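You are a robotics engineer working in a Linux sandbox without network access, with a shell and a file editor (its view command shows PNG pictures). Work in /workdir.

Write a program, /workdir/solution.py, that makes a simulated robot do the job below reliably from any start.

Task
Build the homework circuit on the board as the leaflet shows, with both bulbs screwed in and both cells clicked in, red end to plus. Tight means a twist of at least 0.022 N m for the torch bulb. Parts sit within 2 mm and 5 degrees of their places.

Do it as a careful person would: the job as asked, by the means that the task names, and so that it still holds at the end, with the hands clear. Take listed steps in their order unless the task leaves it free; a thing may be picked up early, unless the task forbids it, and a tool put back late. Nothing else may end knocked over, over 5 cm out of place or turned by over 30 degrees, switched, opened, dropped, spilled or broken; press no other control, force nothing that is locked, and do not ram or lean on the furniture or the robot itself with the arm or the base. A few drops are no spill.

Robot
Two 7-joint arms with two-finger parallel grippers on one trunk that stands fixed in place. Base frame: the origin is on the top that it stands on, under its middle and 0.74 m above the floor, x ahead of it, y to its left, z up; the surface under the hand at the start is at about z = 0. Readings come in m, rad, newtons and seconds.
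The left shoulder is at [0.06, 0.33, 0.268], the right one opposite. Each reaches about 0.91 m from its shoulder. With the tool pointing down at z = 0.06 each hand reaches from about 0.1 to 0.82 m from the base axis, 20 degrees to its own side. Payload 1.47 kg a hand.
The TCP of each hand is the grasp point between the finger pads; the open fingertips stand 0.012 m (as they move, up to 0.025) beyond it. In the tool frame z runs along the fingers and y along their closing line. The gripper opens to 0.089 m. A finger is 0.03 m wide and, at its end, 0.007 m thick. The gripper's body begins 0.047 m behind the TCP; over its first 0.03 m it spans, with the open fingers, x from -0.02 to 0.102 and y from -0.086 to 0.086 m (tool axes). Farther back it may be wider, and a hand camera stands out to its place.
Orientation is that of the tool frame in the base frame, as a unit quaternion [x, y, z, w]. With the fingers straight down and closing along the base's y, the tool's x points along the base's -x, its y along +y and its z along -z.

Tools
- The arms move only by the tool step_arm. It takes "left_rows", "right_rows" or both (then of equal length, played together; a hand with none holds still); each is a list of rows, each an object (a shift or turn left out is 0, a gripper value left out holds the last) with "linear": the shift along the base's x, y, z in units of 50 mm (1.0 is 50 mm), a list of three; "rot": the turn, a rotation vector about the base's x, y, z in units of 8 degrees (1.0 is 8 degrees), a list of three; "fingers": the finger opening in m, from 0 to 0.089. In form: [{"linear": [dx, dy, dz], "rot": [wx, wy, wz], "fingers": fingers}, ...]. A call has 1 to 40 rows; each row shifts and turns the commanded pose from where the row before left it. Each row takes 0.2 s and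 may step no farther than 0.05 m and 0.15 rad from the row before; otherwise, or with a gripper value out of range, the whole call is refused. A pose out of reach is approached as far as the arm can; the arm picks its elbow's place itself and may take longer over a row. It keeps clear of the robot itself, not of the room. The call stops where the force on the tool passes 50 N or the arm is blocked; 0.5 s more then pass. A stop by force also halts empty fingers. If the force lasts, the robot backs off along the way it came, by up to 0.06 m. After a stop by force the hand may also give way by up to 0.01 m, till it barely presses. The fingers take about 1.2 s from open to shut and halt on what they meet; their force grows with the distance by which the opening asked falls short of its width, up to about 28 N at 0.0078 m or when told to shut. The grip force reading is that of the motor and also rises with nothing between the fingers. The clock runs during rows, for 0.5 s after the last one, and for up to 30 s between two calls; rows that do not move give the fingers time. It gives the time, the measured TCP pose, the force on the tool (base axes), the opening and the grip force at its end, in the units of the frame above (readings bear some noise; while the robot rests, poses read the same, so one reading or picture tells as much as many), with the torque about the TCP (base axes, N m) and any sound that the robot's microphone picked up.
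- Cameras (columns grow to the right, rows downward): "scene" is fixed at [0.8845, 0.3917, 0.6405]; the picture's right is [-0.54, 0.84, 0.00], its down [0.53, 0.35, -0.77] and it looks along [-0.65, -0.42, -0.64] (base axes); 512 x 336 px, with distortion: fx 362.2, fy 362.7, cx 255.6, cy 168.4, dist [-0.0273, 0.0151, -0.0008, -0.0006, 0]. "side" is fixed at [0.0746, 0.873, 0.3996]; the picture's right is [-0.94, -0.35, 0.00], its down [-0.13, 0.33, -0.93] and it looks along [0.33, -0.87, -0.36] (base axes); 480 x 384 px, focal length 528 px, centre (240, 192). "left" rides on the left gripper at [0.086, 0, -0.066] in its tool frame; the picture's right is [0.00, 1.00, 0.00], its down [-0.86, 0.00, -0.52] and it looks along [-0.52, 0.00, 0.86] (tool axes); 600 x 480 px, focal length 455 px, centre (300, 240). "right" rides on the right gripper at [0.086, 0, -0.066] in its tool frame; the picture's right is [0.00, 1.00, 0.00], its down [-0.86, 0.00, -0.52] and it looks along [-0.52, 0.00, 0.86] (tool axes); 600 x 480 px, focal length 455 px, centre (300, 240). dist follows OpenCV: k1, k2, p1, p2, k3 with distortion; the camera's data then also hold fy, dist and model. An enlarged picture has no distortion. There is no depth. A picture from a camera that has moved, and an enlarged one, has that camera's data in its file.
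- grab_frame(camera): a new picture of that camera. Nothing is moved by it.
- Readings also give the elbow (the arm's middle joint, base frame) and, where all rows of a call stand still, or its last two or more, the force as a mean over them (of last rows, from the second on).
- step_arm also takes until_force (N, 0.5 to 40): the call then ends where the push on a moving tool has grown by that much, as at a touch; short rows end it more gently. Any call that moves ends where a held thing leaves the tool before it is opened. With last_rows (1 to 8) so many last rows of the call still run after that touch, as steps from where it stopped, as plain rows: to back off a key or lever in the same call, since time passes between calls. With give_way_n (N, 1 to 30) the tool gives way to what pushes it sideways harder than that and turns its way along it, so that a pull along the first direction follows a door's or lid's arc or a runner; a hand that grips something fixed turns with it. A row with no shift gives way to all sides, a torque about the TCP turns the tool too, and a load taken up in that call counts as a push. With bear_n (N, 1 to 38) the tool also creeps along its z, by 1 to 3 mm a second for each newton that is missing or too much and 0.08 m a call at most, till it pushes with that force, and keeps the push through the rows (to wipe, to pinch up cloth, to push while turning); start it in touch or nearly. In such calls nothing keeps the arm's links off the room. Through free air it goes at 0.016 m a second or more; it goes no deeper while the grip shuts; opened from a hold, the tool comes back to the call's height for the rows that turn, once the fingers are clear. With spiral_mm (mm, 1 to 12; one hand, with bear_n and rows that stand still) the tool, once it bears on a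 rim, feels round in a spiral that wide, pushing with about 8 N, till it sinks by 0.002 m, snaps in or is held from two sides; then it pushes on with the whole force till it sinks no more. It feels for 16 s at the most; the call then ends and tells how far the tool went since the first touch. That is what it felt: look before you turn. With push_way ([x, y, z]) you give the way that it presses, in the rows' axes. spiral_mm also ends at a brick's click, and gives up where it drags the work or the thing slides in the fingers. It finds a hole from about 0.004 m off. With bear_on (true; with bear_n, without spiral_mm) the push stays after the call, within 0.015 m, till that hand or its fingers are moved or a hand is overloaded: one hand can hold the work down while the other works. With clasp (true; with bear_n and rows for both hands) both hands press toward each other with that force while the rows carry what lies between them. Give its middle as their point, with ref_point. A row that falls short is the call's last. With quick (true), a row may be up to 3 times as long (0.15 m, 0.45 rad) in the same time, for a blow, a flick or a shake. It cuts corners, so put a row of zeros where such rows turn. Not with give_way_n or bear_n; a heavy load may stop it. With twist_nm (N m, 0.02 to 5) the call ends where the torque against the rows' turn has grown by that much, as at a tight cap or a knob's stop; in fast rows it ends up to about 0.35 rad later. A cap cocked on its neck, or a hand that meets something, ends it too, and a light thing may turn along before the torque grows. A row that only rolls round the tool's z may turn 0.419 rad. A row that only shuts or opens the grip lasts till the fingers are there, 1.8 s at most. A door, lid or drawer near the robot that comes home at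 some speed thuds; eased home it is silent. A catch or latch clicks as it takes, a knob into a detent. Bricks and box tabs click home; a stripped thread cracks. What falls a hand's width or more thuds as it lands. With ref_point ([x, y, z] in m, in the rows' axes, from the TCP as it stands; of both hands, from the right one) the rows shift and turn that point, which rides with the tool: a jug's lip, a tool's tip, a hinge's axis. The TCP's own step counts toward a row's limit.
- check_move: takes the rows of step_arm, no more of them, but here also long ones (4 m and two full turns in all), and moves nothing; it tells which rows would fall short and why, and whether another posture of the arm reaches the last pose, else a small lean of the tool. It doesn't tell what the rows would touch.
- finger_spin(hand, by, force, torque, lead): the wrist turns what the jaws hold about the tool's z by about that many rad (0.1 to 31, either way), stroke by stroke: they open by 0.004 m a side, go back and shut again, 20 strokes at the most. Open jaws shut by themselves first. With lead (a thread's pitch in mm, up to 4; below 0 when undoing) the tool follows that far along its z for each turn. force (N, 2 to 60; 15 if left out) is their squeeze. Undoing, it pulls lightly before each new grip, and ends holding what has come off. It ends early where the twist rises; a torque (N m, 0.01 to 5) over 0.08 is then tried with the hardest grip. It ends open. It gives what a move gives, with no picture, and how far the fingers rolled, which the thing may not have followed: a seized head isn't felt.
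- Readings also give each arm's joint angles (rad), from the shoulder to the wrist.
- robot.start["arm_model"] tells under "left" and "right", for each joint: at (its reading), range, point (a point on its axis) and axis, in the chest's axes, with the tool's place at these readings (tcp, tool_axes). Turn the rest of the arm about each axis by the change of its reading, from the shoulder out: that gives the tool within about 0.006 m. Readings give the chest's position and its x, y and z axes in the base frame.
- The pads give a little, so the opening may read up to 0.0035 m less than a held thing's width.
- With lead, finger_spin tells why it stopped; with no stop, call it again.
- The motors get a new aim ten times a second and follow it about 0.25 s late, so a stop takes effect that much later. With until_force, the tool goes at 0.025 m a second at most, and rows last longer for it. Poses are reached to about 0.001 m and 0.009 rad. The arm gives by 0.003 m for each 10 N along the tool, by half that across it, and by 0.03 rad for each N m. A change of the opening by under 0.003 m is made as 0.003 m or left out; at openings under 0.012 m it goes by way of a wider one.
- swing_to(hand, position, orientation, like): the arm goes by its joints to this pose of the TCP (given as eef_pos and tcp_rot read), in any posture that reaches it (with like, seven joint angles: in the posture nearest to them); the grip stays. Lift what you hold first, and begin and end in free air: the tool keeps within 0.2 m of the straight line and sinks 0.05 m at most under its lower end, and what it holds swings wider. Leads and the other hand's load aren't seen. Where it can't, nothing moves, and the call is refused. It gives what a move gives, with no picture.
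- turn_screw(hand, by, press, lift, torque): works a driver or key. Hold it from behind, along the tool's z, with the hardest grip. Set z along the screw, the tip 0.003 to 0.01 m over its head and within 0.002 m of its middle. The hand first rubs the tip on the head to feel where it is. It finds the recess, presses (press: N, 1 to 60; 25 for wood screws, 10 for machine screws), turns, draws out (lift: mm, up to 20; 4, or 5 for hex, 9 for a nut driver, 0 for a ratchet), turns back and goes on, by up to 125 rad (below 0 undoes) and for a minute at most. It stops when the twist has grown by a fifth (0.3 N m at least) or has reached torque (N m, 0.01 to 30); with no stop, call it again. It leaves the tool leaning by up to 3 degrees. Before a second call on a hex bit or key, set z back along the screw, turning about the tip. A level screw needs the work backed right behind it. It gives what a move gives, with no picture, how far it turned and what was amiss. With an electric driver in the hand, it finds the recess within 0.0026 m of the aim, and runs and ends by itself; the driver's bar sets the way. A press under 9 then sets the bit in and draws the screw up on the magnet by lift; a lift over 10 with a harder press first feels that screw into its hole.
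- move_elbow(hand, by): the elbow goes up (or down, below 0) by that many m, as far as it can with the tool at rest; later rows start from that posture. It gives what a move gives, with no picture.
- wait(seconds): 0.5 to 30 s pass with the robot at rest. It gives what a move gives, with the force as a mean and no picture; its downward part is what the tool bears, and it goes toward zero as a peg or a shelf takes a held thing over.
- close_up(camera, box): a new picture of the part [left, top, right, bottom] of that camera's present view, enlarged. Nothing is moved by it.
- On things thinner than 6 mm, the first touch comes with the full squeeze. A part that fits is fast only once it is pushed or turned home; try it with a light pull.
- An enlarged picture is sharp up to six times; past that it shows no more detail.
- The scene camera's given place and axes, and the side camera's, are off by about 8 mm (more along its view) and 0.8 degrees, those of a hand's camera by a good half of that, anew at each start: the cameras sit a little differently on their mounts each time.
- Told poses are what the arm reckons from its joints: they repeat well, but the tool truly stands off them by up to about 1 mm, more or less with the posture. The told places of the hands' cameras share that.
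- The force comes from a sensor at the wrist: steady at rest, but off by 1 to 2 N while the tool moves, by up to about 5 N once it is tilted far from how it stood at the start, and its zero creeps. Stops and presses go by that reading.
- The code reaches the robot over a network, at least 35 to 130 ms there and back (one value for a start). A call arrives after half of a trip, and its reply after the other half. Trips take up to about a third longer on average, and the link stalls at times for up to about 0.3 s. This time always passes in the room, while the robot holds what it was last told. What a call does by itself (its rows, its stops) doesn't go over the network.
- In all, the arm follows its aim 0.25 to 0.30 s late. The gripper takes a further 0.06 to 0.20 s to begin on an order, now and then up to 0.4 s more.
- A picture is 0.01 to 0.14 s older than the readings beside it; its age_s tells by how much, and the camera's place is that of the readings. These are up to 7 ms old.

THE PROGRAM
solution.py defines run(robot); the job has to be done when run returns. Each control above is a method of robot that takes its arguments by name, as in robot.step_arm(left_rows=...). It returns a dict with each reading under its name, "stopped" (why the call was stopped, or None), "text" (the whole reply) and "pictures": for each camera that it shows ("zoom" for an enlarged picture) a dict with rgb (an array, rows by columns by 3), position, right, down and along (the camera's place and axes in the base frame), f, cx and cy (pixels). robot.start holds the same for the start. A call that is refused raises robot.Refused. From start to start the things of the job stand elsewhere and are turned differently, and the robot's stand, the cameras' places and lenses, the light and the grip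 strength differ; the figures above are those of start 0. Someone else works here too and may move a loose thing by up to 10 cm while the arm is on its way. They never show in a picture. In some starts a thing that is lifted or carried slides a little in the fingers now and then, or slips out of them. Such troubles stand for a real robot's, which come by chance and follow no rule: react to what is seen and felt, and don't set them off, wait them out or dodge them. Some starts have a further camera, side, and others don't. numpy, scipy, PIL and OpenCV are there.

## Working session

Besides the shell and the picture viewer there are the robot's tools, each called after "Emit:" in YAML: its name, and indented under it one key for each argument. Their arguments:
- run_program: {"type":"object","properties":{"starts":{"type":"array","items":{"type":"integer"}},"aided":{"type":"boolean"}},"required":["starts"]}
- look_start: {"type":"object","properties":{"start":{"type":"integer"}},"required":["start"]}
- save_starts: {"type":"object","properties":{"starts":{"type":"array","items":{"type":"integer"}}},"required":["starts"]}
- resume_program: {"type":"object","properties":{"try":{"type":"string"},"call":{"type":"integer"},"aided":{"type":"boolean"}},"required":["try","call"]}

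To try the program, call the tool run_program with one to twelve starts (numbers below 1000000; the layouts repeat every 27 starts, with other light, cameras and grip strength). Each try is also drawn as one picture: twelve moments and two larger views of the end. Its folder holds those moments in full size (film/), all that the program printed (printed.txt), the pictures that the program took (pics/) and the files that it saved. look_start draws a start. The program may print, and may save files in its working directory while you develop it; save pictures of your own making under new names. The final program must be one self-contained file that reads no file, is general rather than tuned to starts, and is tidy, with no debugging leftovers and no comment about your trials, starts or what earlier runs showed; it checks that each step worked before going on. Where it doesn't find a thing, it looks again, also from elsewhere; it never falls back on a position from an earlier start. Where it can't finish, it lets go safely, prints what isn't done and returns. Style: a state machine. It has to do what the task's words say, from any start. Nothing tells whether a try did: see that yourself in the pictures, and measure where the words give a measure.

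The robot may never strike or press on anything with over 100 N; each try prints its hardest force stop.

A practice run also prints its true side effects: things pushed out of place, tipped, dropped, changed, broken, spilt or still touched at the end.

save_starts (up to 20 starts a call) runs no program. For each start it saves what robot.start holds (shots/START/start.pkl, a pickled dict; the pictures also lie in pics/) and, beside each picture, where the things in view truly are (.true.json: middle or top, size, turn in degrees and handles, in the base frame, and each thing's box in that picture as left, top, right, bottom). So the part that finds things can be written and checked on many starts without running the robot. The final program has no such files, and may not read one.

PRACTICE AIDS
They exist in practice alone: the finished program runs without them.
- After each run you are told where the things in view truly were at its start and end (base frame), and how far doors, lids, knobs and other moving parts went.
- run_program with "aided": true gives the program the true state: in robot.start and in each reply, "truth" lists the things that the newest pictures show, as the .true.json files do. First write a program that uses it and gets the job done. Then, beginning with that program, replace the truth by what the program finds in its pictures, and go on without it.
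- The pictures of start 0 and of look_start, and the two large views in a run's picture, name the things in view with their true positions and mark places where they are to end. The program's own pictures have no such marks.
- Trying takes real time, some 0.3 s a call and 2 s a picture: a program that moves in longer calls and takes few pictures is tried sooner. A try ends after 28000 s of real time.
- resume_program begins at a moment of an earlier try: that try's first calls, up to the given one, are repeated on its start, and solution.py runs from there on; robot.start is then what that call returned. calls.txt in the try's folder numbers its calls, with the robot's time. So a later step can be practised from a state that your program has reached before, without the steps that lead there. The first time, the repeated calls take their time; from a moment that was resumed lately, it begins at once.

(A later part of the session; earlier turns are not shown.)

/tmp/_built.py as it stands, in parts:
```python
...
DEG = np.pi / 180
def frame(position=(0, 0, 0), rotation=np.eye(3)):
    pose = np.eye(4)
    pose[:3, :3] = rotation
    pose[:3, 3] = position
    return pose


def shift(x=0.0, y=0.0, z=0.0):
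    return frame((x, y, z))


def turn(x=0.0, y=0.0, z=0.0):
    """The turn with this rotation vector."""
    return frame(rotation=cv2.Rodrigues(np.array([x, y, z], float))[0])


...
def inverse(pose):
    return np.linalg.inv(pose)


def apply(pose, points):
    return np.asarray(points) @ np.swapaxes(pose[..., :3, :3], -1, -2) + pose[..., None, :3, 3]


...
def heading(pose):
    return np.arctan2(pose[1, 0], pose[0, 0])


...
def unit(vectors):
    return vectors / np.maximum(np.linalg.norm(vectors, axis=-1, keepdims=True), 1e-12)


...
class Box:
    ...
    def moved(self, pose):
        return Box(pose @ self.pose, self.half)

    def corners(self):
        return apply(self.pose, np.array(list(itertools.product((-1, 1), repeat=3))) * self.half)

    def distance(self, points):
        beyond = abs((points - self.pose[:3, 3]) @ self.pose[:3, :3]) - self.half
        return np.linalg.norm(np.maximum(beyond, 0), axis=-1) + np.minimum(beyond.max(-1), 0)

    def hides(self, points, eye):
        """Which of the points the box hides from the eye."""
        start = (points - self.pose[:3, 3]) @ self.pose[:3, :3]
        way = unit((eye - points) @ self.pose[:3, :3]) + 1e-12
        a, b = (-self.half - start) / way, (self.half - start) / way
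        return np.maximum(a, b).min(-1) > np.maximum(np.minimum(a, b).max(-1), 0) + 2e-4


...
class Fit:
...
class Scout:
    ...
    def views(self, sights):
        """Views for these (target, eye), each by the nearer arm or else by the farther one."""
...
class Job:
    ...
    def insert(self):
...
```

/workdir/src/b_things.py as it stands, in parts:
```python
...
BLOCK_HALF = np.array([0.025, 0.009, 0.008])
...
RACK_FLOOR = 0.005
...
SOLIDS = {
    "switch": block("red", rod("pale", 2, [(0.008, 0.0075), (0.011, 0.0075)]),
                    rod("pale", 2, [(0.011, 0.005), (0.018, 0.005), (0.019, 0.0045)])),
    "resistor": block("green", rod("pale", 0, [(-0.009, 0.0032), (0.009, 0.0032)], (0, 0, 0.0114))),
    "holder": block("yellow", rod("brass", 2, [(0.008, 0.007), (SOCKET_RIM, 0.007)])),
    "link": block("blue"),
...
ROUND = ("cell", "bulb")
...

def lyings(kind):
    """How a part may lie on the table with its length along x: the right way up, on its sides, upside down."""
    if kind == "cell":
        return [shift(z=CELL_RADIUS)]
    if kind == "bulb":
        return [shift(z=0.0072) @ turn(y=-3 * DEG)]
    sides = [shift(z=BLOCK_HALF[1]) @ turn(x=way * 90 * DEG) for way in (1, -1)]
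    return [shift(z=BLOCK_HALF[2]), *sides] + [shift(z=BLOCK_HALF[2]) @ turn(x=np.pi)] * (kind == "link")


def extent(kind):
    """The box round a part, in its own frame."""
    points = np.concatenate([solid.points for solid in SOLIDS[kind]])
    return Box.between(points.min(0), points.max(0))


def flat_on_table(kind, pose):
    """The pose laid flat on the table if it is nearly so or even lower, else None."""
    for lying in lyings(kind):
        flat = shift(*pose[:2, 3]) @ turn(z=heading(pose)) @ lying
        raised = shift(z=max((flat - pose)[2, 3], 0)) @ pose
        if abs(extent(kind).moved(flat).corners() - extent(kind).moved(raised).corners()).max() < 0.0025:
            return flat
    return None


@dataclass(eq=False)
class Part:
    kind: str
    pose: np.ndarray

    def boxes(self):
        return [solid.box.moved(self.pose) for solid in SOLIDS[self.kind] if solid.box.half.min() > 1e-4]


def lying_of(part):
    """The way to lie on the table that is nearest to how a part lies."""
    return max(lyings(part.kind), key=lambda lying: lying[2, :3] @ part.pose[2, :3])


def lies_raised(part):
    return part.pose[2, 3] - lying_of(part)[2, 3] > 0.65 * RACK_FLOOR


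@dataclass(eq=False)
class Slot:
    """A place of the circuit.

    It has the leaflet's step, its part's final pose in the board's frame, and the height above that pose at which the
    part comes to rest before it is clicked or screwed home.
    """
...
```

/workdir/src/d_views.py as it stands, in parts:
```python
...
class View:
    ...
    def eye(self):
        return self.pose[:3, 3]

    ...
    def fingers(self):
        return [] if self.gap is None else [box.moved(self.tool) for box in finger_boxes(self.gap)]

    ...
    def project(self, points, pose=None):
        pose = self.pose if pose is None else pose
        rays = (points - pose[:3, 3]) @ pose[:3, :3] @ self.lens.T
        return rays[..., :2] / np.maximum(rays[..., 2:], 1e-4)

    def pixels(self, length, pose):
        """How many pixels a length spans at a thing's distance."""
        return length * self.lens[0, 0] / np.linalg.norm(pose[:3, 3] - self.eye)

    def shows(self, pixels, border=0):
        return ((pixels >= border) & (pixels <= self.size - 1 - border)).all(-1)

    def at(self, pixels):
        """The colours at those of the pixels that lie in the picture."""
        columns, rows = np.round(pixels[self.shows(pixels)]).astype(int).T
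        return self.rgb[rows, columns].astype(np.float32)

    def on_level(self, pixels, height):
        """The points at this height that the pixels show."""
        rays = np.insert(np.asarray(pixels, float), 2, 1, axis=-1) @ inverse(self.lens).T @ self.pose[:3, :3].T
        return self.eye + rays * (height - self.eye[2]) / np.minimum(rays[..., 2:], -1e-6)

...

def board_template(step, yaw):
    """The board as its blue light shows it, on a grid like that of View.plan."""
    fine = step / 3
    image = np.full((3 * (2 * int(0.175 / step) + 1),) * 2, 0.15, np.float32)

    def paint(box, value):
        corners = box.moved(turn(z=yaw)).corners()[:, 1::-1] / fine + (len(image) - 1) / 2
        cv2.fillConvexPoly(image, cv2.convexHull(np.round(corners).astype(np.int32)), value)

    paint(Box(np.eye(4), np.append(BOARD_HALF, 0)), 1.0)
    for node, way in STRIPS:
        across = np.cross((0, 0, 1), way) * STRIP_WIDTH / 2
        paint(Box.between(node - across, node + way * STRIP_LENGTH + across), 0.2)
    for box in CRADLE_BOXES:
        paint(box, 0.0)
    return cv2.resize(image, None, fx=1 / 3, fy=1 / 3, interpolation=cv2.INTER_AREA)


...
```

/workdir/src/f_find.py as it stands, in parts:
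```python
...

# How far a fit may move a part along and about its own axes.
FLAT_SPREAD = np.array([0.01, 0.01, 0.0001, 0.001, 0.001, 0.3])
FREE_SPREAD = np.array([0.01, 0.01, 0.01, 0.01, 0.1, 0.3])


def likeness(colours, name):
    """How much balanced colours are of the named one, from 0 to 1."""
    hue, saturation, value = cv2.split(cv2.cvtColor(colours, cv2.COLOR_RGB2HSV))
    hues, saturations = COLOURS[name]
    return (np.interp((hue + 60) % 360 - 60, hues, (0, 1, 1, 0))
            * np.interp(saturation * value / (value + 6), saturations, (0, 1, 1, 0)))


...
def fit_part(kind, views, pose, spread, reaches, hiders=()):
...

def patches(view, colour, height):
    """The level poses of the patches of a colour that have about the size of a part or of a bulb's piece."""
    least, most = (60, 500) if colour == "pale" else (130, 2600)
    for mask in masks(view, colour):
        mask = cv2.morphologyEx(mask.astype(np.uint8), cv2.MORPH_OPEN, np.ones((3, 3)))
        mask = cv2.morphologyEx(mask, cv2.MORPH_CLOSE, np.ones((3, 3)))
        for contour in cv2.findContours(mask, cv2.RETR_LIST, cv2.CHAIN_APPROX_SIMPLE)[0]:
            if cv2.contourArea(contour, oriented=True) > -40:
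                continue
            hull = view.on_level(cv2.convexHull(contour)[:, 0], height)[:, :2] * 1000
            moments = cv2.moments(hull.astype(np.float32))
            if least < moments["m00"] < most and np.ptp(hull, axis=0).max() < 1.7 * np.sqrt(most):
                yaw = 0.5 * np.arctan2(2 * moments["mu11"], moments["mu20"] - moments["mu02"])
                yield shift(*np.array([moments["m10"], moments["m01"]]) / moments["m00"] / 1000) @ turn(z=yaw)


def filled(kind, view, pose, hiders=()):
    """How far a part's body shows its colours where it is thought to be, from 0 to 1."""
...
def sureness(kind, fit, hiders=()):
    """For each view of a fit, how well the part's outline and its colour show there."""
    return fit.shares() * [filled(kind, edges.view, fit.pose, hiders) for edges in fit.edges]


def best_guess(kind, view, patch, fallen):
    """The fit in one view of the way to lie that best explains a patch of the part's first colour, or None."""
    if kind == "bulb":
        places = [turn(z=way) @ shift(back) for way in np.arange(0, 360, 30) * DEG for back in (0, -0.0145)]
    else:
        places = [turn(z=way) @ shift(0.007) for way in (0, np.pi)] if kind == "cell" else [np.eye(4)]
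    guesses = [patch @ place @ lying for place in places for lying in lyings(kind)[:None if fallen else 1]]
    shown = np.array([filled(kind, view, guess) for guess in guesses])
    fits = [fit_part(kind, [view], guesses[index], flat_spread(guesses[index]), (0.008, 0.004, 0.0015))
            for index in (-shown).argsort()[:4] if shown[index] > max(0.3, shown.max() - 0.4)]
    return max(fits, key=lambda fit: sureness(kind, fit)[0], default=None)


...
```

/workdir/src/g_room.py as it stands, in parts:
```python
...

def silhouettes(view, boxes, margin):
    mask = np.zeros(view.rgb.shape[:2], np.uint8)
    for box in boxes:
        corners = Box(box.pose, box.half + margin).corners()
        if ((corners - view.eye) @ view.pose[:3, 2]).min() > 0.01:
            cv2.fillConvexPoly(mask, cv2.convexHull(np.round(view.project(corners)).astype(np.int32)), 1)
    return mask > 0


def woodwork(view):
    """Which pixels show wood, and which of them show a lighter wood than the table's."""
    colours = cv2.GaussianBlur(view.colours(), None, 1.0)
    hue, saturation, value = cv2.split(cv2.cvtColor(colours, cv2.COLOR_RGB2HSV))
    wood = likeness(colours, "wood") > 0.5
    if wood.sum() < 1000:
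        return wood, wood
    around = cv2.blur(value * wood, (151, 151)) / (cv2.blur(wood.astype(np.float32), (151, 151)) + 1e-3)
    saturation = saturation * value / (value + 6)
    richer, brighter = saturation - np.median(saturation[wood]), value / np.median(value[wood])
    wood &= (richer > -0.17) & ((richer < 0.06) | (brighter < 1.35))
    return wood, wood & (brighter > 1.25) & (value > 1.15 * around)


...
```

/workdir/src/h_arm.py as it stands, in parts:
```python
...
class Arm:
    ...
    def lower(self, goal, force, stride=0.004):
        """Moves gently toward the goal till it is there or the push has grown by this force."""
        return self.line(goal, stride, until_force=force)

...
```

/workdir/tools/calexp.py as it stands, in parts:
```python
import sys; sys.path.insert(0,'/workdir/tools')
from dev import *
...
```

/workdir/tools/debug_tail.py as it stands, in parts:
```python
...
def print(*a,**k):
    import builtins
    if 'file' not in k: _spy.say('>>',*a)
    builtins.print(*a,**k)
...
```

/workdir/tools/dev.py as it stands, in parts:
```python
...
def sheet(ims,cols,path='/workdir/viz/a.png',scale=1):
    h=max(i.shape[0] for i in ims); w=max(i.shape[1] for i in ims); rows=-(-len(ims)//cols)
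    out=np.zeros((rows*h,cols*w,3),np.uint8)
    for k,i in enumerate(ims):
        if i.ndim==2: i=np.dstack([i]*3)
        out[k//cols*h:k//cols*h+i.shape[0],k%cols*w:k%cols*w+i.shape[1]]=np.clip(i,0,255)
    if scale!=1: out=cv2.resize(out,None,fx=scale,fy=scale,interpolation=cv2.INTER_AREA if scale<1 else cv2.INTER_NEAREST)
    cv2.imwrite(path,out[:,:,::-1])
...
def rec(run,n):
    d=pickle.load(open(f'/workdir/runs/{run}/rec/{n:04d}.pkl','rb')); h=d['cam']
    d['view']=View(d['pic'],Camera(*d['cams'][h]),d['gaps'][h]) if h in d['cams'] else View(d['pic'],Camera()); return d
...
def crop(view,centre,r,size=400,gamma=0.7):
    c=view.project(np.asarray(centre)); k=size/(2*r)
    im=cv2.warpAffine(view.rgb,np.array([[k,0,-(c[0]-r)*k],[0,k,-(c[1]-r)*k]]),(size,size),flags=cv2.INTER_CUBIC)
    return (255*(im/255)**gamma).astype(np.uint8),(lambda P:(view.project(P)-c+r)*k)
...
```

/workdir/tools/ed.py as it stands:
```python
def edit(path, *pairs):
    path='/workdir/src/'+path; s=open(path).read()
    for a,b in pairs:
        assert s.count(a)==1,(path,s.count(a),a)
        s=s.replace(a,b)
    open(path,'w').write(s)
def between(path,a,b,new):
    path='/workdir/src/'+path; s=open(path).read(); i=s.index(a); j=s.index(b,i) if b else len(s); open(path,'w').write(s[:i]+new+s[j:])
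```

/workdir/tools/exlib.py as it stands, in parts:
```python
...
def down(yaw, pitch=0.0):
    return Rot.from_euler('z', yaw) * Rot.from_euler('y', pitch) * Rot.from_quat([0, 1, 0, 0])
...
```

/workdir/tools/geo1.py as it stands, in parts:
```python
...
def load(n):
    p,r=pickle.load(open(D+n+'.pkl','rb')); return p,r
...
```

```bash
cd /workdir; for s in 35 36 38 39 33 34 30 53; do echo "--- $s"; grep -h "FALL\|>>" runs/026_start$s/log.txt | grep -v "not done" | sed "s/{'name': '[a-z -]*', //; s/'size': [^]]*\], //; s/'centre': //; s/'foot_top_z': //; s/stopped (.* hand): //; s/; the commanded.*//" | cut -c1-130 | awk '!/^>>/{print;next} {if(c[$0]++<1)print}' ; done
```

```text
--- 35
FALL resistor [0.333 0.122 0.147] [0.351, 0.094, 0.021], 'yaw': -80.0, 'tilt': 90, [0.012, 0.03]}
FALL link [0.437 0.173 0.138] [0.443, 0.159, 0.008], 'yaw': 46.0, 'tilt': 0, [0.0, 0.016]}
FALL link [0.347 0.134 0.198] [0.338, 0.099, 0.029], 'yaw': 82.0, 'tilt': 121, [0.012, 0.047]}
FALL link [ 0.336 -0.097  0.185] [0.373, -0.146, 0.012], 'yaw': 7.0, 'tilt': 180, [0.004, 0.02]}
FALL cell [0.36  0.083 0.175] [0.447, -0.023, 0.007], 'yaw': 7.0, 'tilt': 168, [-0.001, 0.016]}
FALL cell [0.413 0.063 0.202] [0.499, 0.024, 0.007], 'yaw': -119.0, 'tilt': 125, [-0.003, 0.017]}
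FALL bulb [0.256 0.073 0.194] [0.297, 0.091, 0.02], 'yaw': 126.0, 'tilt': 93, [0.01, 0.029]}
FALL bulb [0.334 0.009 0.151] [0.335, -0.009, 0.02], 'yaw': 170.0, 'tilt': 93, [0.008, 0.031]}
>> real 1573 s, 786 calls, 122 pictures
--- 36
FALL switch [0.362 0.039 0.244] [0.429, 0.085, 0.009], 'yaw': 120.0, 'tilt': 90, [0.0, 0.018]}
FALL resistor [0.25  0.038 0.118] [0.259, 0.137, 0.023], 'yaw': -16.0, 'tilt': 0, [0.012, 0.035]}
FALL link [0.317 0.19  0.119] [0.315, 0.325, 0.008], 'yaw': 171.0, 'tilt': 0, [0.0, 0.016]}
FALL link [0.205 0.045 0.158] [0.187, -0.133, 0.008], 'yaw': 41.0, 'tilt': 0, [0.0, 0.016]}
FALL link [0.261 0.107 0.136] [0.233, 0.131, 0.02], 'yaw': 158.0, 'tilt': 0, [0.012, 0.028]}
>> there is no way yet to fill the link at (0.000, 0.070) on the board
>> real 4532 s, 675 calls, 111 pictures
--- 38
FALL resistor [ 0.286 -0.021  0.106] [0.281, -0.046, 0.021], 'yaw': -63.0, 'tilt': 90, [0.012, 0.03]}
FALL holder [ 0.278 -0.12   0.18 ] [0.146, -0.296, 0.009], 'yaw': 115.0, 'tilt': 90, [0.0, 0.018]}
>> carry: the right arm did not get to where it was sent: the held thing left the tool
FALL link [ 0.274 -0.061  0.19 ] [0.228, -0.046, 0.02], 'yaw': 23.0, 'tilt': 0, [0.012, 0.028]}
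FALL link [ 0.275 -0.242  0.109] [0.187, -0.22, 0.008], 'yaw': -53.0, 'tilt': 180, [0.0, 0.016]}
>> there is no way yet to fill the link at (-0.035, 0.035) on the board
>> real 4269 s, 620 calls, 108 pictures
--- 39
>> carry: the right arm does not keep to its route
FALL link [ 0.252 -0.017  0.181] [0.302, 0.01, 0.021], 'yaw': -114.0, 'tilt': 90, [0.012, 0.03]}
FALL link [ 0.257 -0.008  0.192] [0.266, -0.088, 0.021], 'yaw': 127.0, 'tilt': 90, [0.012, 0.03]}
FALL link [ 0.278 -0.072  0.119] [0.277, -0.048, 0.02], 'yaw': -167.0, 'tilt': 180, [0.012, 0.028]}
>> align: the link did not get above its place: stopped in row 3 (right hand): the force on the tool changed by as much as was ask
FALL link [ 0.322 -0.06   0.192] [0.042, -0.165, 0.009], 'yaw': 82.0, 'tilt': 90, [0.0, 0.018]}
>> the cell is not where it was
FALL cell [0.316 0.147 0.177] [-0.014, 0.193, 0.007], 'yaw': 99.0, 'tilt': 141, [-0.003, 0.017]}
FALL bulb [ 0.29  -0.028  0.195] [0.235, 0.215, 0.008], 'yaw': 36.0, 'tilt': 93, [-0.004, 0.019]}
FALL bulb [0.157 0.013 0.203] [0.117, -0.004, 0.008], 'yaw': -83.0, 'tilt': 93, [-0.003, 0.018]}
>> there is no way yet to fill the cell at (0.070, 0.000) on the board
>> real 2379 s, 1016 calls, 145 pictures
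--- 33
FALL switch [ 0.359 -0.029  0.184] [0.307, -0.046, 0.021], 'yaw': 39.0, 'tilt': 90, [0.012, 0.03]}
>> the resistor is not where it was
FALL resistor [ 0.328 -0.085  0.117] [0.306, -0.245, 0.011], 'yaw': 126.0, 'tilt': 0, [0.0, 0.023]}
FALL holder [0.271 0.052 0.115] [0.219, -0.023, 0.021], 'yaw': -92.0, 'tilt': 90, [0.012, 0.03]}
FALL link [0.297 0.051 0.116] [0.296, -0.008, 0.029], 'yaw': 150.0, 'tilt': 27, [0.012, 0.046]}
FALL link [0.338 0.067 0.146] [0.321, 0.086, 0.027], 'yaw': 68.0, 'tilt': 162, [0.012, 0.042]}
FALL link [0.295 0.063 0.193] None
FALL link [ 0.357 -0.057  0.164] None
>> there is no way yet to fill the link at (0.000, -0.070) on the board
>> real 6309 s, 948 calls, 139 pictures
--- 34
>> the switch is not where it was
FALL switch [ 0.424 -0.075  0.162] [0.441, -0.071, 0.009], 'yaw': -136.0, 'tilt': 90, [0.0, 0.018]}
FALL resistor [0.228 0.154 0.165] [0.161, 0.222, 0.009], 'yaw': -127.0, 'tilt': 90, [0.0, 0.018]}
FALL link [ 0.343 -0.005  0.11 ] [0.343, -0.061, 0.021], 'yaw': 25.0, 'tilt': 90, [0.012, 0.03]}
>> there is no way yet to fill the link at (0.035, -0.105) on the board
>> real 3216 s, 606 calls, 105 pictures
--- 30
FALL switch [ 0.292 -0.058  0.155] [0.271, -0.079, 0.021], 'yaw': -77.0, 'tilt': 90, [0.012, 0.03]}
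>> there is no way yet to fill the holder at (-0.070, 0.000) on the board
>> real 3736 s, 324 calls, 65 pictures
--- 53
FALL resistor [ 0.273 -0.045  0.166] [0.295, -0.039, 0.021], 'yaw': -53.0, 'tilt': 90, [0.012, 0.03]}
FALL link [0.288 0.159 0.17 ] [0.281, 0.253, 0.009], 'yaw': -99.0, 'tilt': 90, [0.0, 0.018]}
FALL link [0.362 0.1   0.171] [0.323, 0.2, 0.009], 'yaw': 168.0, 'tilt': 90, [0.0, 0.018]}
>> there is no way yet to fill the link at (0.000, -0.070) on the board
>> real 3682 s, 574 calls, 101 pictures
```

```bash
cd /workdir && cat >> tools/dev.py <<'E'
def falls():
    for f in sorted(glob.glob('/workdir/runs/026_*/rec/falls.pkl')):
        run=f.split('/')[-3]; ns=[int(x[-8:-4]) for x in sorted(glob.glob(f'/workdir/runs/{run}/rec/0*.pkl'))]
        for k,d in enumerate(pickle.load(open(f,'rb'))):
            n0,n1,n2=d['n']; d['run']=run; d['name']='%s.%d'%(run[9:],k)
            d['wide']=[rec(run,n) for n in ns if n0<n<=n1]; d['close']=[rec(run,n) for n in ns if n1<n<=n2]
            yield d
E
cat > /tmp/t.py <<'E'
import sys; sys.path.insert(0,'/workdir/tools')
from dev import *
ims=[]
for d in falls():
    if not d['truth'] or not d['close']: continue
    im=crop(d['close'][0]['view'],d['truth']['centre'],75,230,0.85)[0]; cv2.putText(im,'%s %s t%s'%(d['name'],d['kind'][:4],d['truth']['tilt']),(2,12),0,0.45,(255,0,255),1); ims.append(im)
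sheet(ims,8)
E
python /tmp/t.py
```

```text
(no output)
```

View /workdir/viz/a.png

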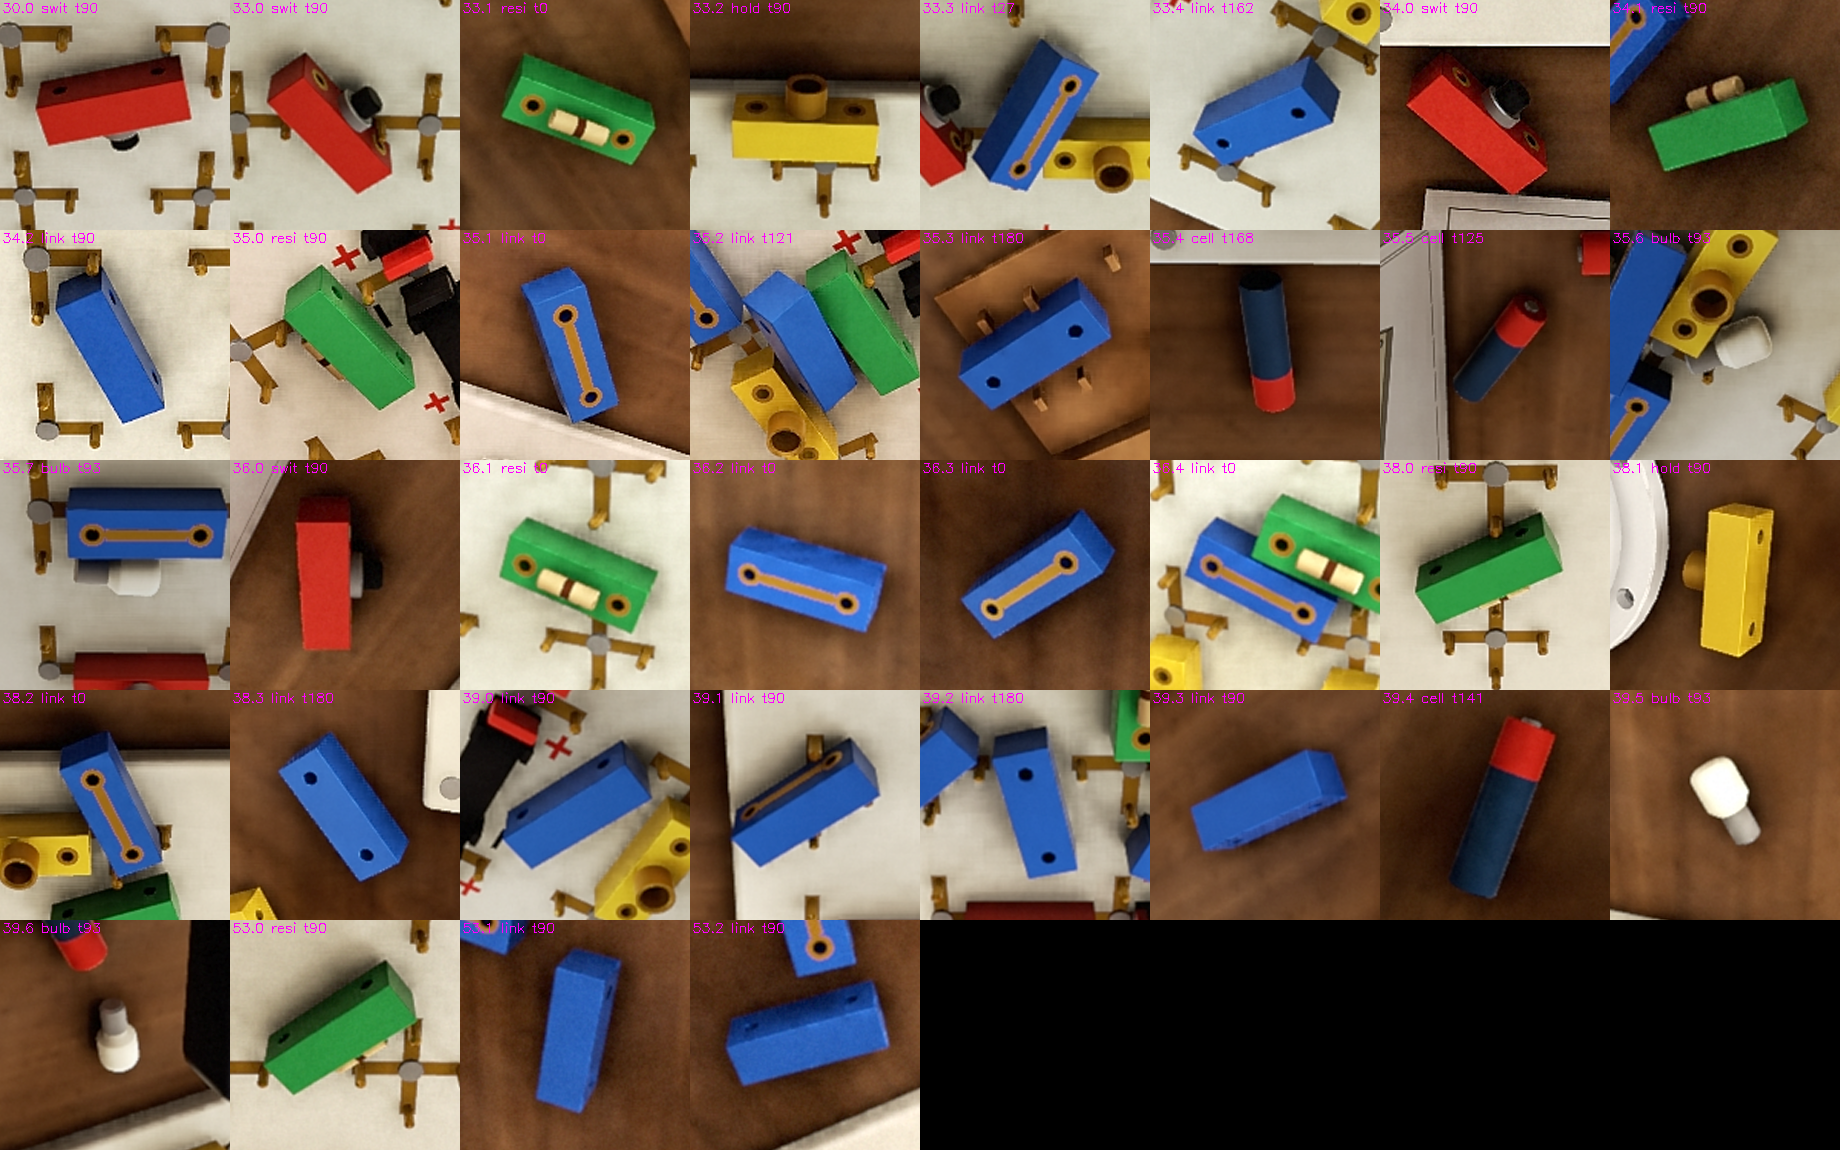

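```bash
cd /workdir && cp -r src /tmp/src_ctx6a && python - <<'E'
import sys; sys.path.insert(0,'tools')
from ed import *
between('b_things.py','def lyings(kind):','@dataclass(eq=False)\nclass Slot','''def extent(kind):
    """The box round a part, in its own frame."""
    points = np.concatenate([solid.points for solid in SOLIDS[kind]])
    return Box.between(points.min(0), points.max(0))


def resting(kind, pose):
    """The pose moved up or down till the part touches the table."""
    return shift(z=-min(apply(pose, solid.points)[:, 2].min() for solid in SOLIDS[kind])) @ pose


def lyings(kind):
    """How a part may lie on the table: the right way up, on its ends, on its sides, upside down."""
    if kind == "bulb":
        return [shift(z=0.0072) @ turn(y=-3 * DEG)]
    rolls = {"cell": (), "link": (90, -90, 180)}.get(kind, (90, -90))
    turns = [turn(y=pitch * DEG) for pitch in (0, 90, -90)] + [turn(x=roll * DEG) for roll in rolls]
    return [resting(kind, pose) for pose in turns]


LYINGS = {kind: lyings(kind) for kind in SOLIDS}


@dataclass(eq=False)
class Part:
    kind: str
    pose: np.ndarray

    def boxes(self):
        return [solid.box.moved(self.pose) for solid in SOLIDS[self.kind] if solid.box.half.min() > 1e-4]

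    @property
    def lying(self):
        """The way to lie on the table that is nearest to how the part lies."""
        return max(LYINGS[self.kind], key=lambda lying: lying[2, :3] @ self.pose[2, :3])

    @property
    def tipped(self):
        return self.lying is not LYINGS[self.kind][0]

    @property
    def raised(self):
        return (self.pose - self.lying)[2, 3] > 0.65 * RACK_FLOOR

    def flattened(self):
        """The part's pose if it lay flat on the table."""
        return shift(*self.pose[:2, 3]) @ turn(z=heading(self.pose @ inverse(self.lying))) @ self.lying

    def lies_flat(self):
        """Whether the part lies about flat on the table, or seems to lie even lower."""
        span, flat = extent(self.kind), self.flattened()
        pose = shift(z=max((flat - self.pose)[2, 3], 0)) @ self.pose
        return abs(span.moved(flat).corners() - span.moved(pose).corners()).max() < 0.0025


''')
edit('f_find.py',('''# How far a fit may move a part along and about its own axes.
FLAT_SPREAD = np.array([0.01, 0.01, 0.0001, 0.001, 0.001, 0.3])
FREE_SPREAD = np.array([0.01, 0.01, 0.01, 0.01, 0.1, 0.3])
''','''# How far a fit may move a part along and about its own axes.
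LYING_SPREAD = np.array([0.01, 0.01, 0.01, 0.01, 0.1, 0.3])
TUMBLED_SPREAD = np.array([0.005] * 3 + [0.2] * 3)

# Points (x, y) on a block's long faces: plain ones, and those of its holes and of the fitting on its top.
PLAIN_SPOTS = [(-0.023, 0), (0.023, 0), *itertools.product((-0.011, 0.011), (-0.0055, 0.0055))]
MARK_SPOTS = [(-0.017, 0), (0.017, 0), (-0.004, 0), (0.004, 0)]
FACE_MARKS = {0: (1, 1, 1, 1), 90: (0, 0, 0, 0), 180: (1, 1, 0, 0), 270: (0, 0, 0, 0)}
'''),
('''def patches(view, colour, height):''','''def patches(view, colour, height, known):'''),
('''        mask = cv2.morphologyEx(mask.astype(np.uint8), cv2.MORPH_OPEN, np.ones((3, 3)))
''','''        mask = cv2.morphologyEx((mask & ~silhouettes(view, known, 0.001)).astype(np.uint8), cv2.MORPH_OPEN,
                                np.ones((3, 3)))
'''))
between('f_find.py','def best_guess(',None,'''def level_spread(pose, aside=0.01, up=0.0001, tilt=0.001):
    """The spread for a fit that may move and turn a part on the level, but hardly lift or tilt it."""
    upright = np.arange(3) == abs(pose[2, :3]).argmax()
    return np.append(np.where(upright, up, aside), np.where(upright, 0.3, tilt))


def fit_lying(kind, views, patch, hiders):
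    """The fit of a part that lies the right way up at a patch of its first colour in the first view, or None."""
    if kind == "bulb":
        places = [turn(z=way) @ shift(back) for way in np.arange(0, 360, 30) * DEG for back in (0, -0.0145)]
    else:
        places = [turn(z=way) @ shift(0.007) for way in (0, np.pi)] if kind == "cell" else [np.eye(4)]
    guesses = [patch @ place @ LYINGS[kind][0] for place in places]
    shown = np.array([filled(kind, views[0], guess, hiders) for guess in guesses])
    fits = [fit_part(kind, views[:1], guesses[index], level_spread(patch), (0.008, 0.004, 0.0015), hiders)
            for index in (-shown).argsort()[:4] if shown[index] > max(0.3, shown.max() - 0.4)]
    best = max(fits, key=lambda fit: sureness(kind, fit, hiders)[0], default=None)
    if best is None or sureness(kind, best, hiders)[0] < 0.5:
        return None
    return fit_part(kind, views, best.pose, LYING_SPREAD, (0.006, 0.004, 0.002, 0.002), hiders)


def marked(fit, hiders):
    """How well the marks on a block's faces agree with the way up of its fit, from 0 to 1."""
    agreed = total = 1e-3
    for (roll, marks), edges in itertools.product(FACE_MARKS.items(), fit.edges):
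        view, face = edges.view, fit.pose @ turn(x=roll * DEG) @ shift(z=BLOCK_HALF[1 if roll % 180 else 2])
        points = apply(face, np.insert(MARK_SPOTS + PLAIN_SPOTS, 2, 0, axis=1))
        weights = np.full(len(points), max(view.pixels(unit(view.eye - face[:3, 3]) @ face[:3, 2], face) - 250, 0))
        for box in [*view.fingers(), *hiders]:
            weights[box.hides(points, view.eye)] = 0
        colours = view.at(view.project(points))
        if len(colours) == len(points) and weights[4:].astype(bool).sum() > 2:
            plain = np.median(colours[4:][weights[4:] > 0], axis=0)
            contrast = np.linalg.norm(colours[:4] - plain, axis=1) / (np.linalg.norm(plain) + 5)
            agreed += weights[:4] @ (1 - abs(np.interp(contrast, (0.1, 0.4), (0, 1)) - marks))
            total += weights[:4].sum()
    return agreed / total


def fit_rolled(kind, views, pose, hiders):
    """The fit of a part whose length lies about as in this pose, but whose way up is not known."""
    reaches = (0.004, 0.002, 0.001)
    if kind in ROUND:
        return fit_part(kind, views, pose, TUMBLED_SPREAD * (1, 1, 1, 0.01, 1, 1), reaches, hiders)
    fits = [fit_part(kind, views, pose @ turn(x=roll * DEG), TUMBLED_SPREAD, reaches, hiders) for roll in (0, 30, 60)]
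    pose = max(fits, key=lambda fit: fit.share).pose
    fits = [fit_part(kind, views, pose @ turn(x=roll * DEG), TUMBLED_SPREAD, reaches[1:], hiders) for roll in FACE_MARKS]
    return max(fits, key=lambda fit: fit.share + 3 * marked(fit, hiders))


def fit_tumbled(kind, views, patch, hiders):
    """The fit of a part that lies anyhow at a patch of its first colour in the first view, or None.

    Guesses at its middle and direction are bred till it lies within its colours in all the views.
    """
    solids, dice = SOLIDS[kind][:2 if kind in ROUND else 1], np.random.default_rng(0)
    cores = [[(x, *(solid.box.half[1:].min() - 0.0015) * np.array([np.cos(a), np.sin(a)]))
              for x in solid.box.pose[0, 3] + np.linspace(-1, 1, 5) * (solid.box.half[0] - 0.0015)
              for a in np.arange(0, 360, 60) * DEG] for solid in solids]
    maps = []
    for view, (solid, core) in itertools.product(views, zip(solids, cores)):
        closing = np.ones((int(view.pixels(0.008, patch)) + 1,) * 2)
        like = cv2.morphologyEx(likeness(view.colours(), solid.colour), cv2.MORPH_CLOSE, closing)
        like[silhouettes(view, [*view.fingers(), *hiders], 0.001)] = 0.5
        maps.append((view, cv2.blur(like, closing[::2, ::2].shape), core))

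    def poses(guesses):
        along = unit(guesses[:, 3:])
        across = unit(np.cross((0, 1e-6, 1), along))
        found = np.tile(np.eye(4), (len(guesses), 1, 1))
        found[:, :3] = np.stack([along, across, np.cross(along, across), guesses[:, :3]], -1)
        return found

    spot = views[0].project(patch[:3, 3] + (0, 0, 0.008))
    guesses = np.hstack([views[0].on_level(spot, dice.uniform(0.007, 0.04, (600, 1))), unit(dice.normal(size=(600, 3)))])
    for stir in np.geomspace(1, 0.1, 8):
        guesses = guesses + stir * dice.normal(size=guesses.shape) * np.repeat((0.005, 0.25), 3)
        scores = np.mean([ndimage.map_coordinates(like, view.project(apply(poses(guesses), core)).T[::-1], order=0,
                                                  cval=0.5).mean(0) for view, like, core in maps], axis=0)
        guesses = guesses[np.repeat((-scores).argsort()[:40], 15)]
    return fit_rolled(kind, views, poses(guesses[:1])[0], hiders) if scores.max() > 0.6 else None


def seen_part(kind, fit, hiders):
    """How surely the views show a fitted part (0 unless two of them do), and that part."""
    part, best = Part(kind, fit.pose), np.sort(np.append(sureness(kind, fit, hiders), (0, 0)))[::-1][:3]
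    if part.lies_flat():
        part.pose = part.flattened()
    return best[1] * (0.003 < fit.pose[2, 3] < 0.06), best.mean(), part


def find_parts(kind, count, views, known, level, fit_at, least):
    """So many parts of a kind that are not known yet and that two views show at least so surely; the surest first."""
    def taken(place, parts):
        return any(box.distance(place) < 0.003 for part in parts for box in part.boxes())

    found, certain, boxes = [], [], [box for part in known for box in part.boxes()]
    for view, patch in ((view, patch) for view in views
                        for patch in patches(view, SOLIDS[kind][0].colour, level + 0.008, boxes)):
        if len(certain) == count:
            break
        middle = patch[:3, 3] + (0, 0, level + 0.008)
        others = [other for other in views if other is not view and other.shows(other.project(middle), 15)]
        hiders = [box for box in boxes if box.distance(middle) < 0.07]
        fit = not taken(middle, certain) and fit_at(kind, [view, *others], shift(z=level) @ patch, hiders)
        if fit:
            second, mean, part = seen_part(kind, fit, hiders)
            if second > least and not taken(part.pose[:3, 3], [*known, *certain]):
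                found.append((mean, part))
                certain += [part] * int(mean > 0.9)
    parts = []
    for _, part in sorted(found, key=lambda item: -item[0]):
        if not taken(part.pose[:3, 3], parts):
            parts.append(part)
    return parts[:count]


''')
s=open('src/g_room.py').read(); i=s.index('def silhouettes'); j=s.index('def woodwork')
sil=s[i:j]; open('src/g_room.py','w').write(s[:i]+s[j:])
edit('d_views.py',('def board_template(',sil+'def board_template('))
E
cat > tools/fallfind.py <<'E'
import sys; sys.path.insert(0,'/workdir/tools')
from dev import *
out={}; ims=[]
for d in falls():
    t=d['truth']; kind=d['kind']
    if not t or not d['close'] or (sys.argv[1:] and d['name'] not in sys.argv[1:]): continue
    known=[Part(*p) for p in d['wide'][0]['parts']]
    for p in known:   # earlier falls: use what was found
        for q in out.values():
            if q and q[0]==d['run'] and np.linalg.norm(q[2][:3,3]-p.pose[:3,3])<0.012 and q[1]==p.kind: p.pose=q[2]
    V=[r['view'] for r in d['wide']]; C=[r['view'] for r in d['close']]; t0=time.time()
    for level in (0,0.013):
        P=find_parts(kind,1,V,known,level,fit_lying if kind=='bulb' else fit_tumbled,0.65)
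        if P: break
    def desc(p): return '%s tilt %3.0f'%(np.round((extent(kind).moved(p.pose).pose[:3,3]-t['centre'])*1000).astype(int),np.arccos(np.clip(p.pose[2,2],-1,1))/DEG)
    s='%s %-8s t%-3d | wide: %s %.1fs'%(d['name'],kind,t['tilt'],desc(P[0]) if P else 'NONE',time.time()-t0); out[d['name']]=None
    if P:
        hid=[b for p in known for b in p.boxes() if b.distance(P[0].pose[:3,3])<0.07]; f=fit_rolled(kind,C+V,P[0].pose,hid); a,b,p=seen_part(kind,f,hid)
        s+=' | close: %s sure %.2f %.2f marks %s'%(desc(p),a,b,'' if kind in ROUND else np.round([marked(Fit(f.pose@turn(x=r*DEG),f.edges),hid) for r in FACE_MARKS],2))
        out[d['name']]=(d['run'],kind,p.pose,[(k.kind,k.pose) for k in known],d['wide'][0]['n'])
    print(s,flush=True)
if not sys.argv[1:]: pickle.dump(out,open('/workdir/viz/falls.pkl','wb'))
E
timeout 560 python tools/fallfind.py
```

```text
30.0 switch   t90  | wide: [0 0 1] tilt  90 1.1s | close: [0 0 0] tilt  90 sure 0.84 0.84 marks [0.98 0.05 0.92 0.47]
33.0 switch   t90  | wide: [0 0 0] tilt  89 1.2s | close: [0 0 0] tilt  89 sure 0.93 0.92 marks [0.99 0.06 0.91 0.48]
33.1 resistor t0   | wide: NONE 1.2s
33.2 holder   t90  | wide: [-1  0  1] tilt  87 0.3s | close: [0 0 1] tilt  88 sure 0.97 0.96 marks [0.97 0.5  0.94 0.08]
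33.3 link     t27  | wide: [-1 -2 -2] tilt  29 0.7s | close: [-1 -2 -3] tilt  20 sure 0.69 0.65 marks [0.76 0.3  0.58 0.22]
33.4 link     t162 | wide: [ 0 -1  0] tilt 164 0.8s | close: [ 0 -1 -1] tilt 163 sure 0.97 0.96 marks [0.98 0.48 0.56 0.47]
34.0 switch   t90  | wide: [ 0 -1  0] tilt  92 1.6s | close: [ 0 -1  0] tilt  90 sure 0.96 0.97 marks [0.99 0.04 0.92 0.47]
34.1 resistor t90  | wide: [ 0 -1  0] tilt  90 0.2s | close: [-1 -1  0] tilt  90 sure 0.94 0.95 marks [1.   0.51 0.93 0.08]
34.2 link     t90  | wide: [ 0 -1 -2] tilt  90 0.2s | close: [ 0 -1  0] tilt  91 sure 0.95 0.95 marks [0.99 0.46 0.91 0.04]
35.0 resistor t90  | wide: [0 1 0] tilt  91 0.7s | close: [0 1 0] tilt  89 sure 0.83 0.84 marks [0.99 0.44 0.93 0.02]
35.1 link     t0   | wide: [-1  1  0] tilt   0 0.2s | close: [-1  1  0] tilt   0 sure 1.00 0.99 marks [0.98 0.04 0.56 0.05]
35.2 link     t121 | wide: [-1  1  1] tilt 120 0.5s | close: [-1  1  1] tilt 120 sure 0.98 0.98 marks [0.99 0.15 0.85 0.49]
35.3 link     t180 | wide: [-1  1  0] tilt 180 0.6s | close: [-1  1  0] tilt 180 sure 0.98 0.98 marks [0.99 0.46 0.57 0.47]
35.4 cell     t168 | wide: [-1  1  0] tilt   0 0.3s | close: [-1  1  0] tilt   0 sure 0.94 0.95 marks 
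35.5 cell     t125 | wide: [-1  2  0] tilt   0 0.2s | close: [-1  2  0] tilt   0 sure 0.98 0.98 marks 
35.6 bulb     t93  | wide: [-1  1 -1] tilt   4 1.8s | close: [-1  1  0] tilt   4 sure 0.93 0.94 marks 
35.7 bulb     t93  | wide: [-1  1 -1] tilt   4 4.9s | close: [-1  1 -1] tilt   3 sure 0.87 0.89 marks 
36.0 switch   t90  | wide: [-1 -1  2] tilt  87 1.4s | close: [ 0 -1  0] tilt  90 sure 0.81 0.85 marks [0.98 0.48 0.89 0.07]
36.1 resistor t0   | wide: [ 0 -1  2] tilt   2 0.8s | close: [ 0 -1  0] tilt   0 sure 0.93 0.93 marks [0.97 0.06 0.56 0.04]
36.2 link     t0   | wide: [-1 -1  0] tilt   0 0.2s | close: [-1 -1  0] tilt   0 sure 0.97 0.97 marks [0.98 0.06 0.58 0.05]
36.3 link     t0   | wide: NONE 1.0s
36.4 link     t0   | wide: [ 0 -1  0] tilt   2 0.6s | close: [ 0 -1  0] tilt   1 sure 0.97 0.97 marks [0.97 0.01 0.53 0.06]
38.0 resistor t90  | wide: [ 0  0 -1] tilt  91 0.7s | close: [0 0 0] tilt  90 sure 0.86 0.85 marks [0.99 0.03 0.93 0.45]
38.1 holder   t90  | wide: NONE 0.3s
38.2 link     t0   | wide: [ 0 -1 -2] tilt   1 0.6s | close: [ 0 -1 -1] tilt   0 sure 0.92 0.92 marks [0.93 0.08 0.5  0.06]
38.3 link     t180 | wide: [ 0 -1  0] tilt 180 0.2s | close: [ 0 -1  0] tilt 180 sure 1.00 1.00 marks [1.   0.45 0.55 0.5 ]
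39.0 link     t90  | wide: NONE 1.3s
39.1 link     t90  | wide: [0 0 0] tilt  92 0.6s | close: [ 0  0 -1] tilt  92 sure 0.88 0.87 marks [0.99 0.48 0.91 0.07]
39.2 link     t180 | wide: [ 0  1 -2] tilt 178 0.6s | close: [ 0  1 -1] tilt 179 sure 0.91 0.90 marks [0.95 0.48 0.53 0.49]
39.3 link     t90  | wide: NONE 1.0s
39.4 cell     t141 | wide: NONE 0.1s
39.5 bulb     t93  | wide: NONE 4.9s
39.6 bulb     t93  | wide: [1 1 0] tilt   3 0.1s | close: [1 1 0] tilt   3 sure 1.00 0.99 marks 
53.0 resistor t90  | wide: [ 0  0 -1] tilt  90 0.6s | close: [ 1  0 -2] tilt  89 sure 0.90 0.87 marks [0.99 0.46 0.93 0.04]
53.1 link     t90  | wide: [1 1 0] tilt  90 0.6s | close: [1 1 0] tilt  90 sure 1.00 0.99 marks [0.98 0.5  0.94 0.04]
53.2 link     t90  | wide: [2 1 0] tilt  90 0.8s | close: [1 1 0] tilt  90 sure 0.97 0.95 marks [0.98 0.47 0.92 0.06]
```

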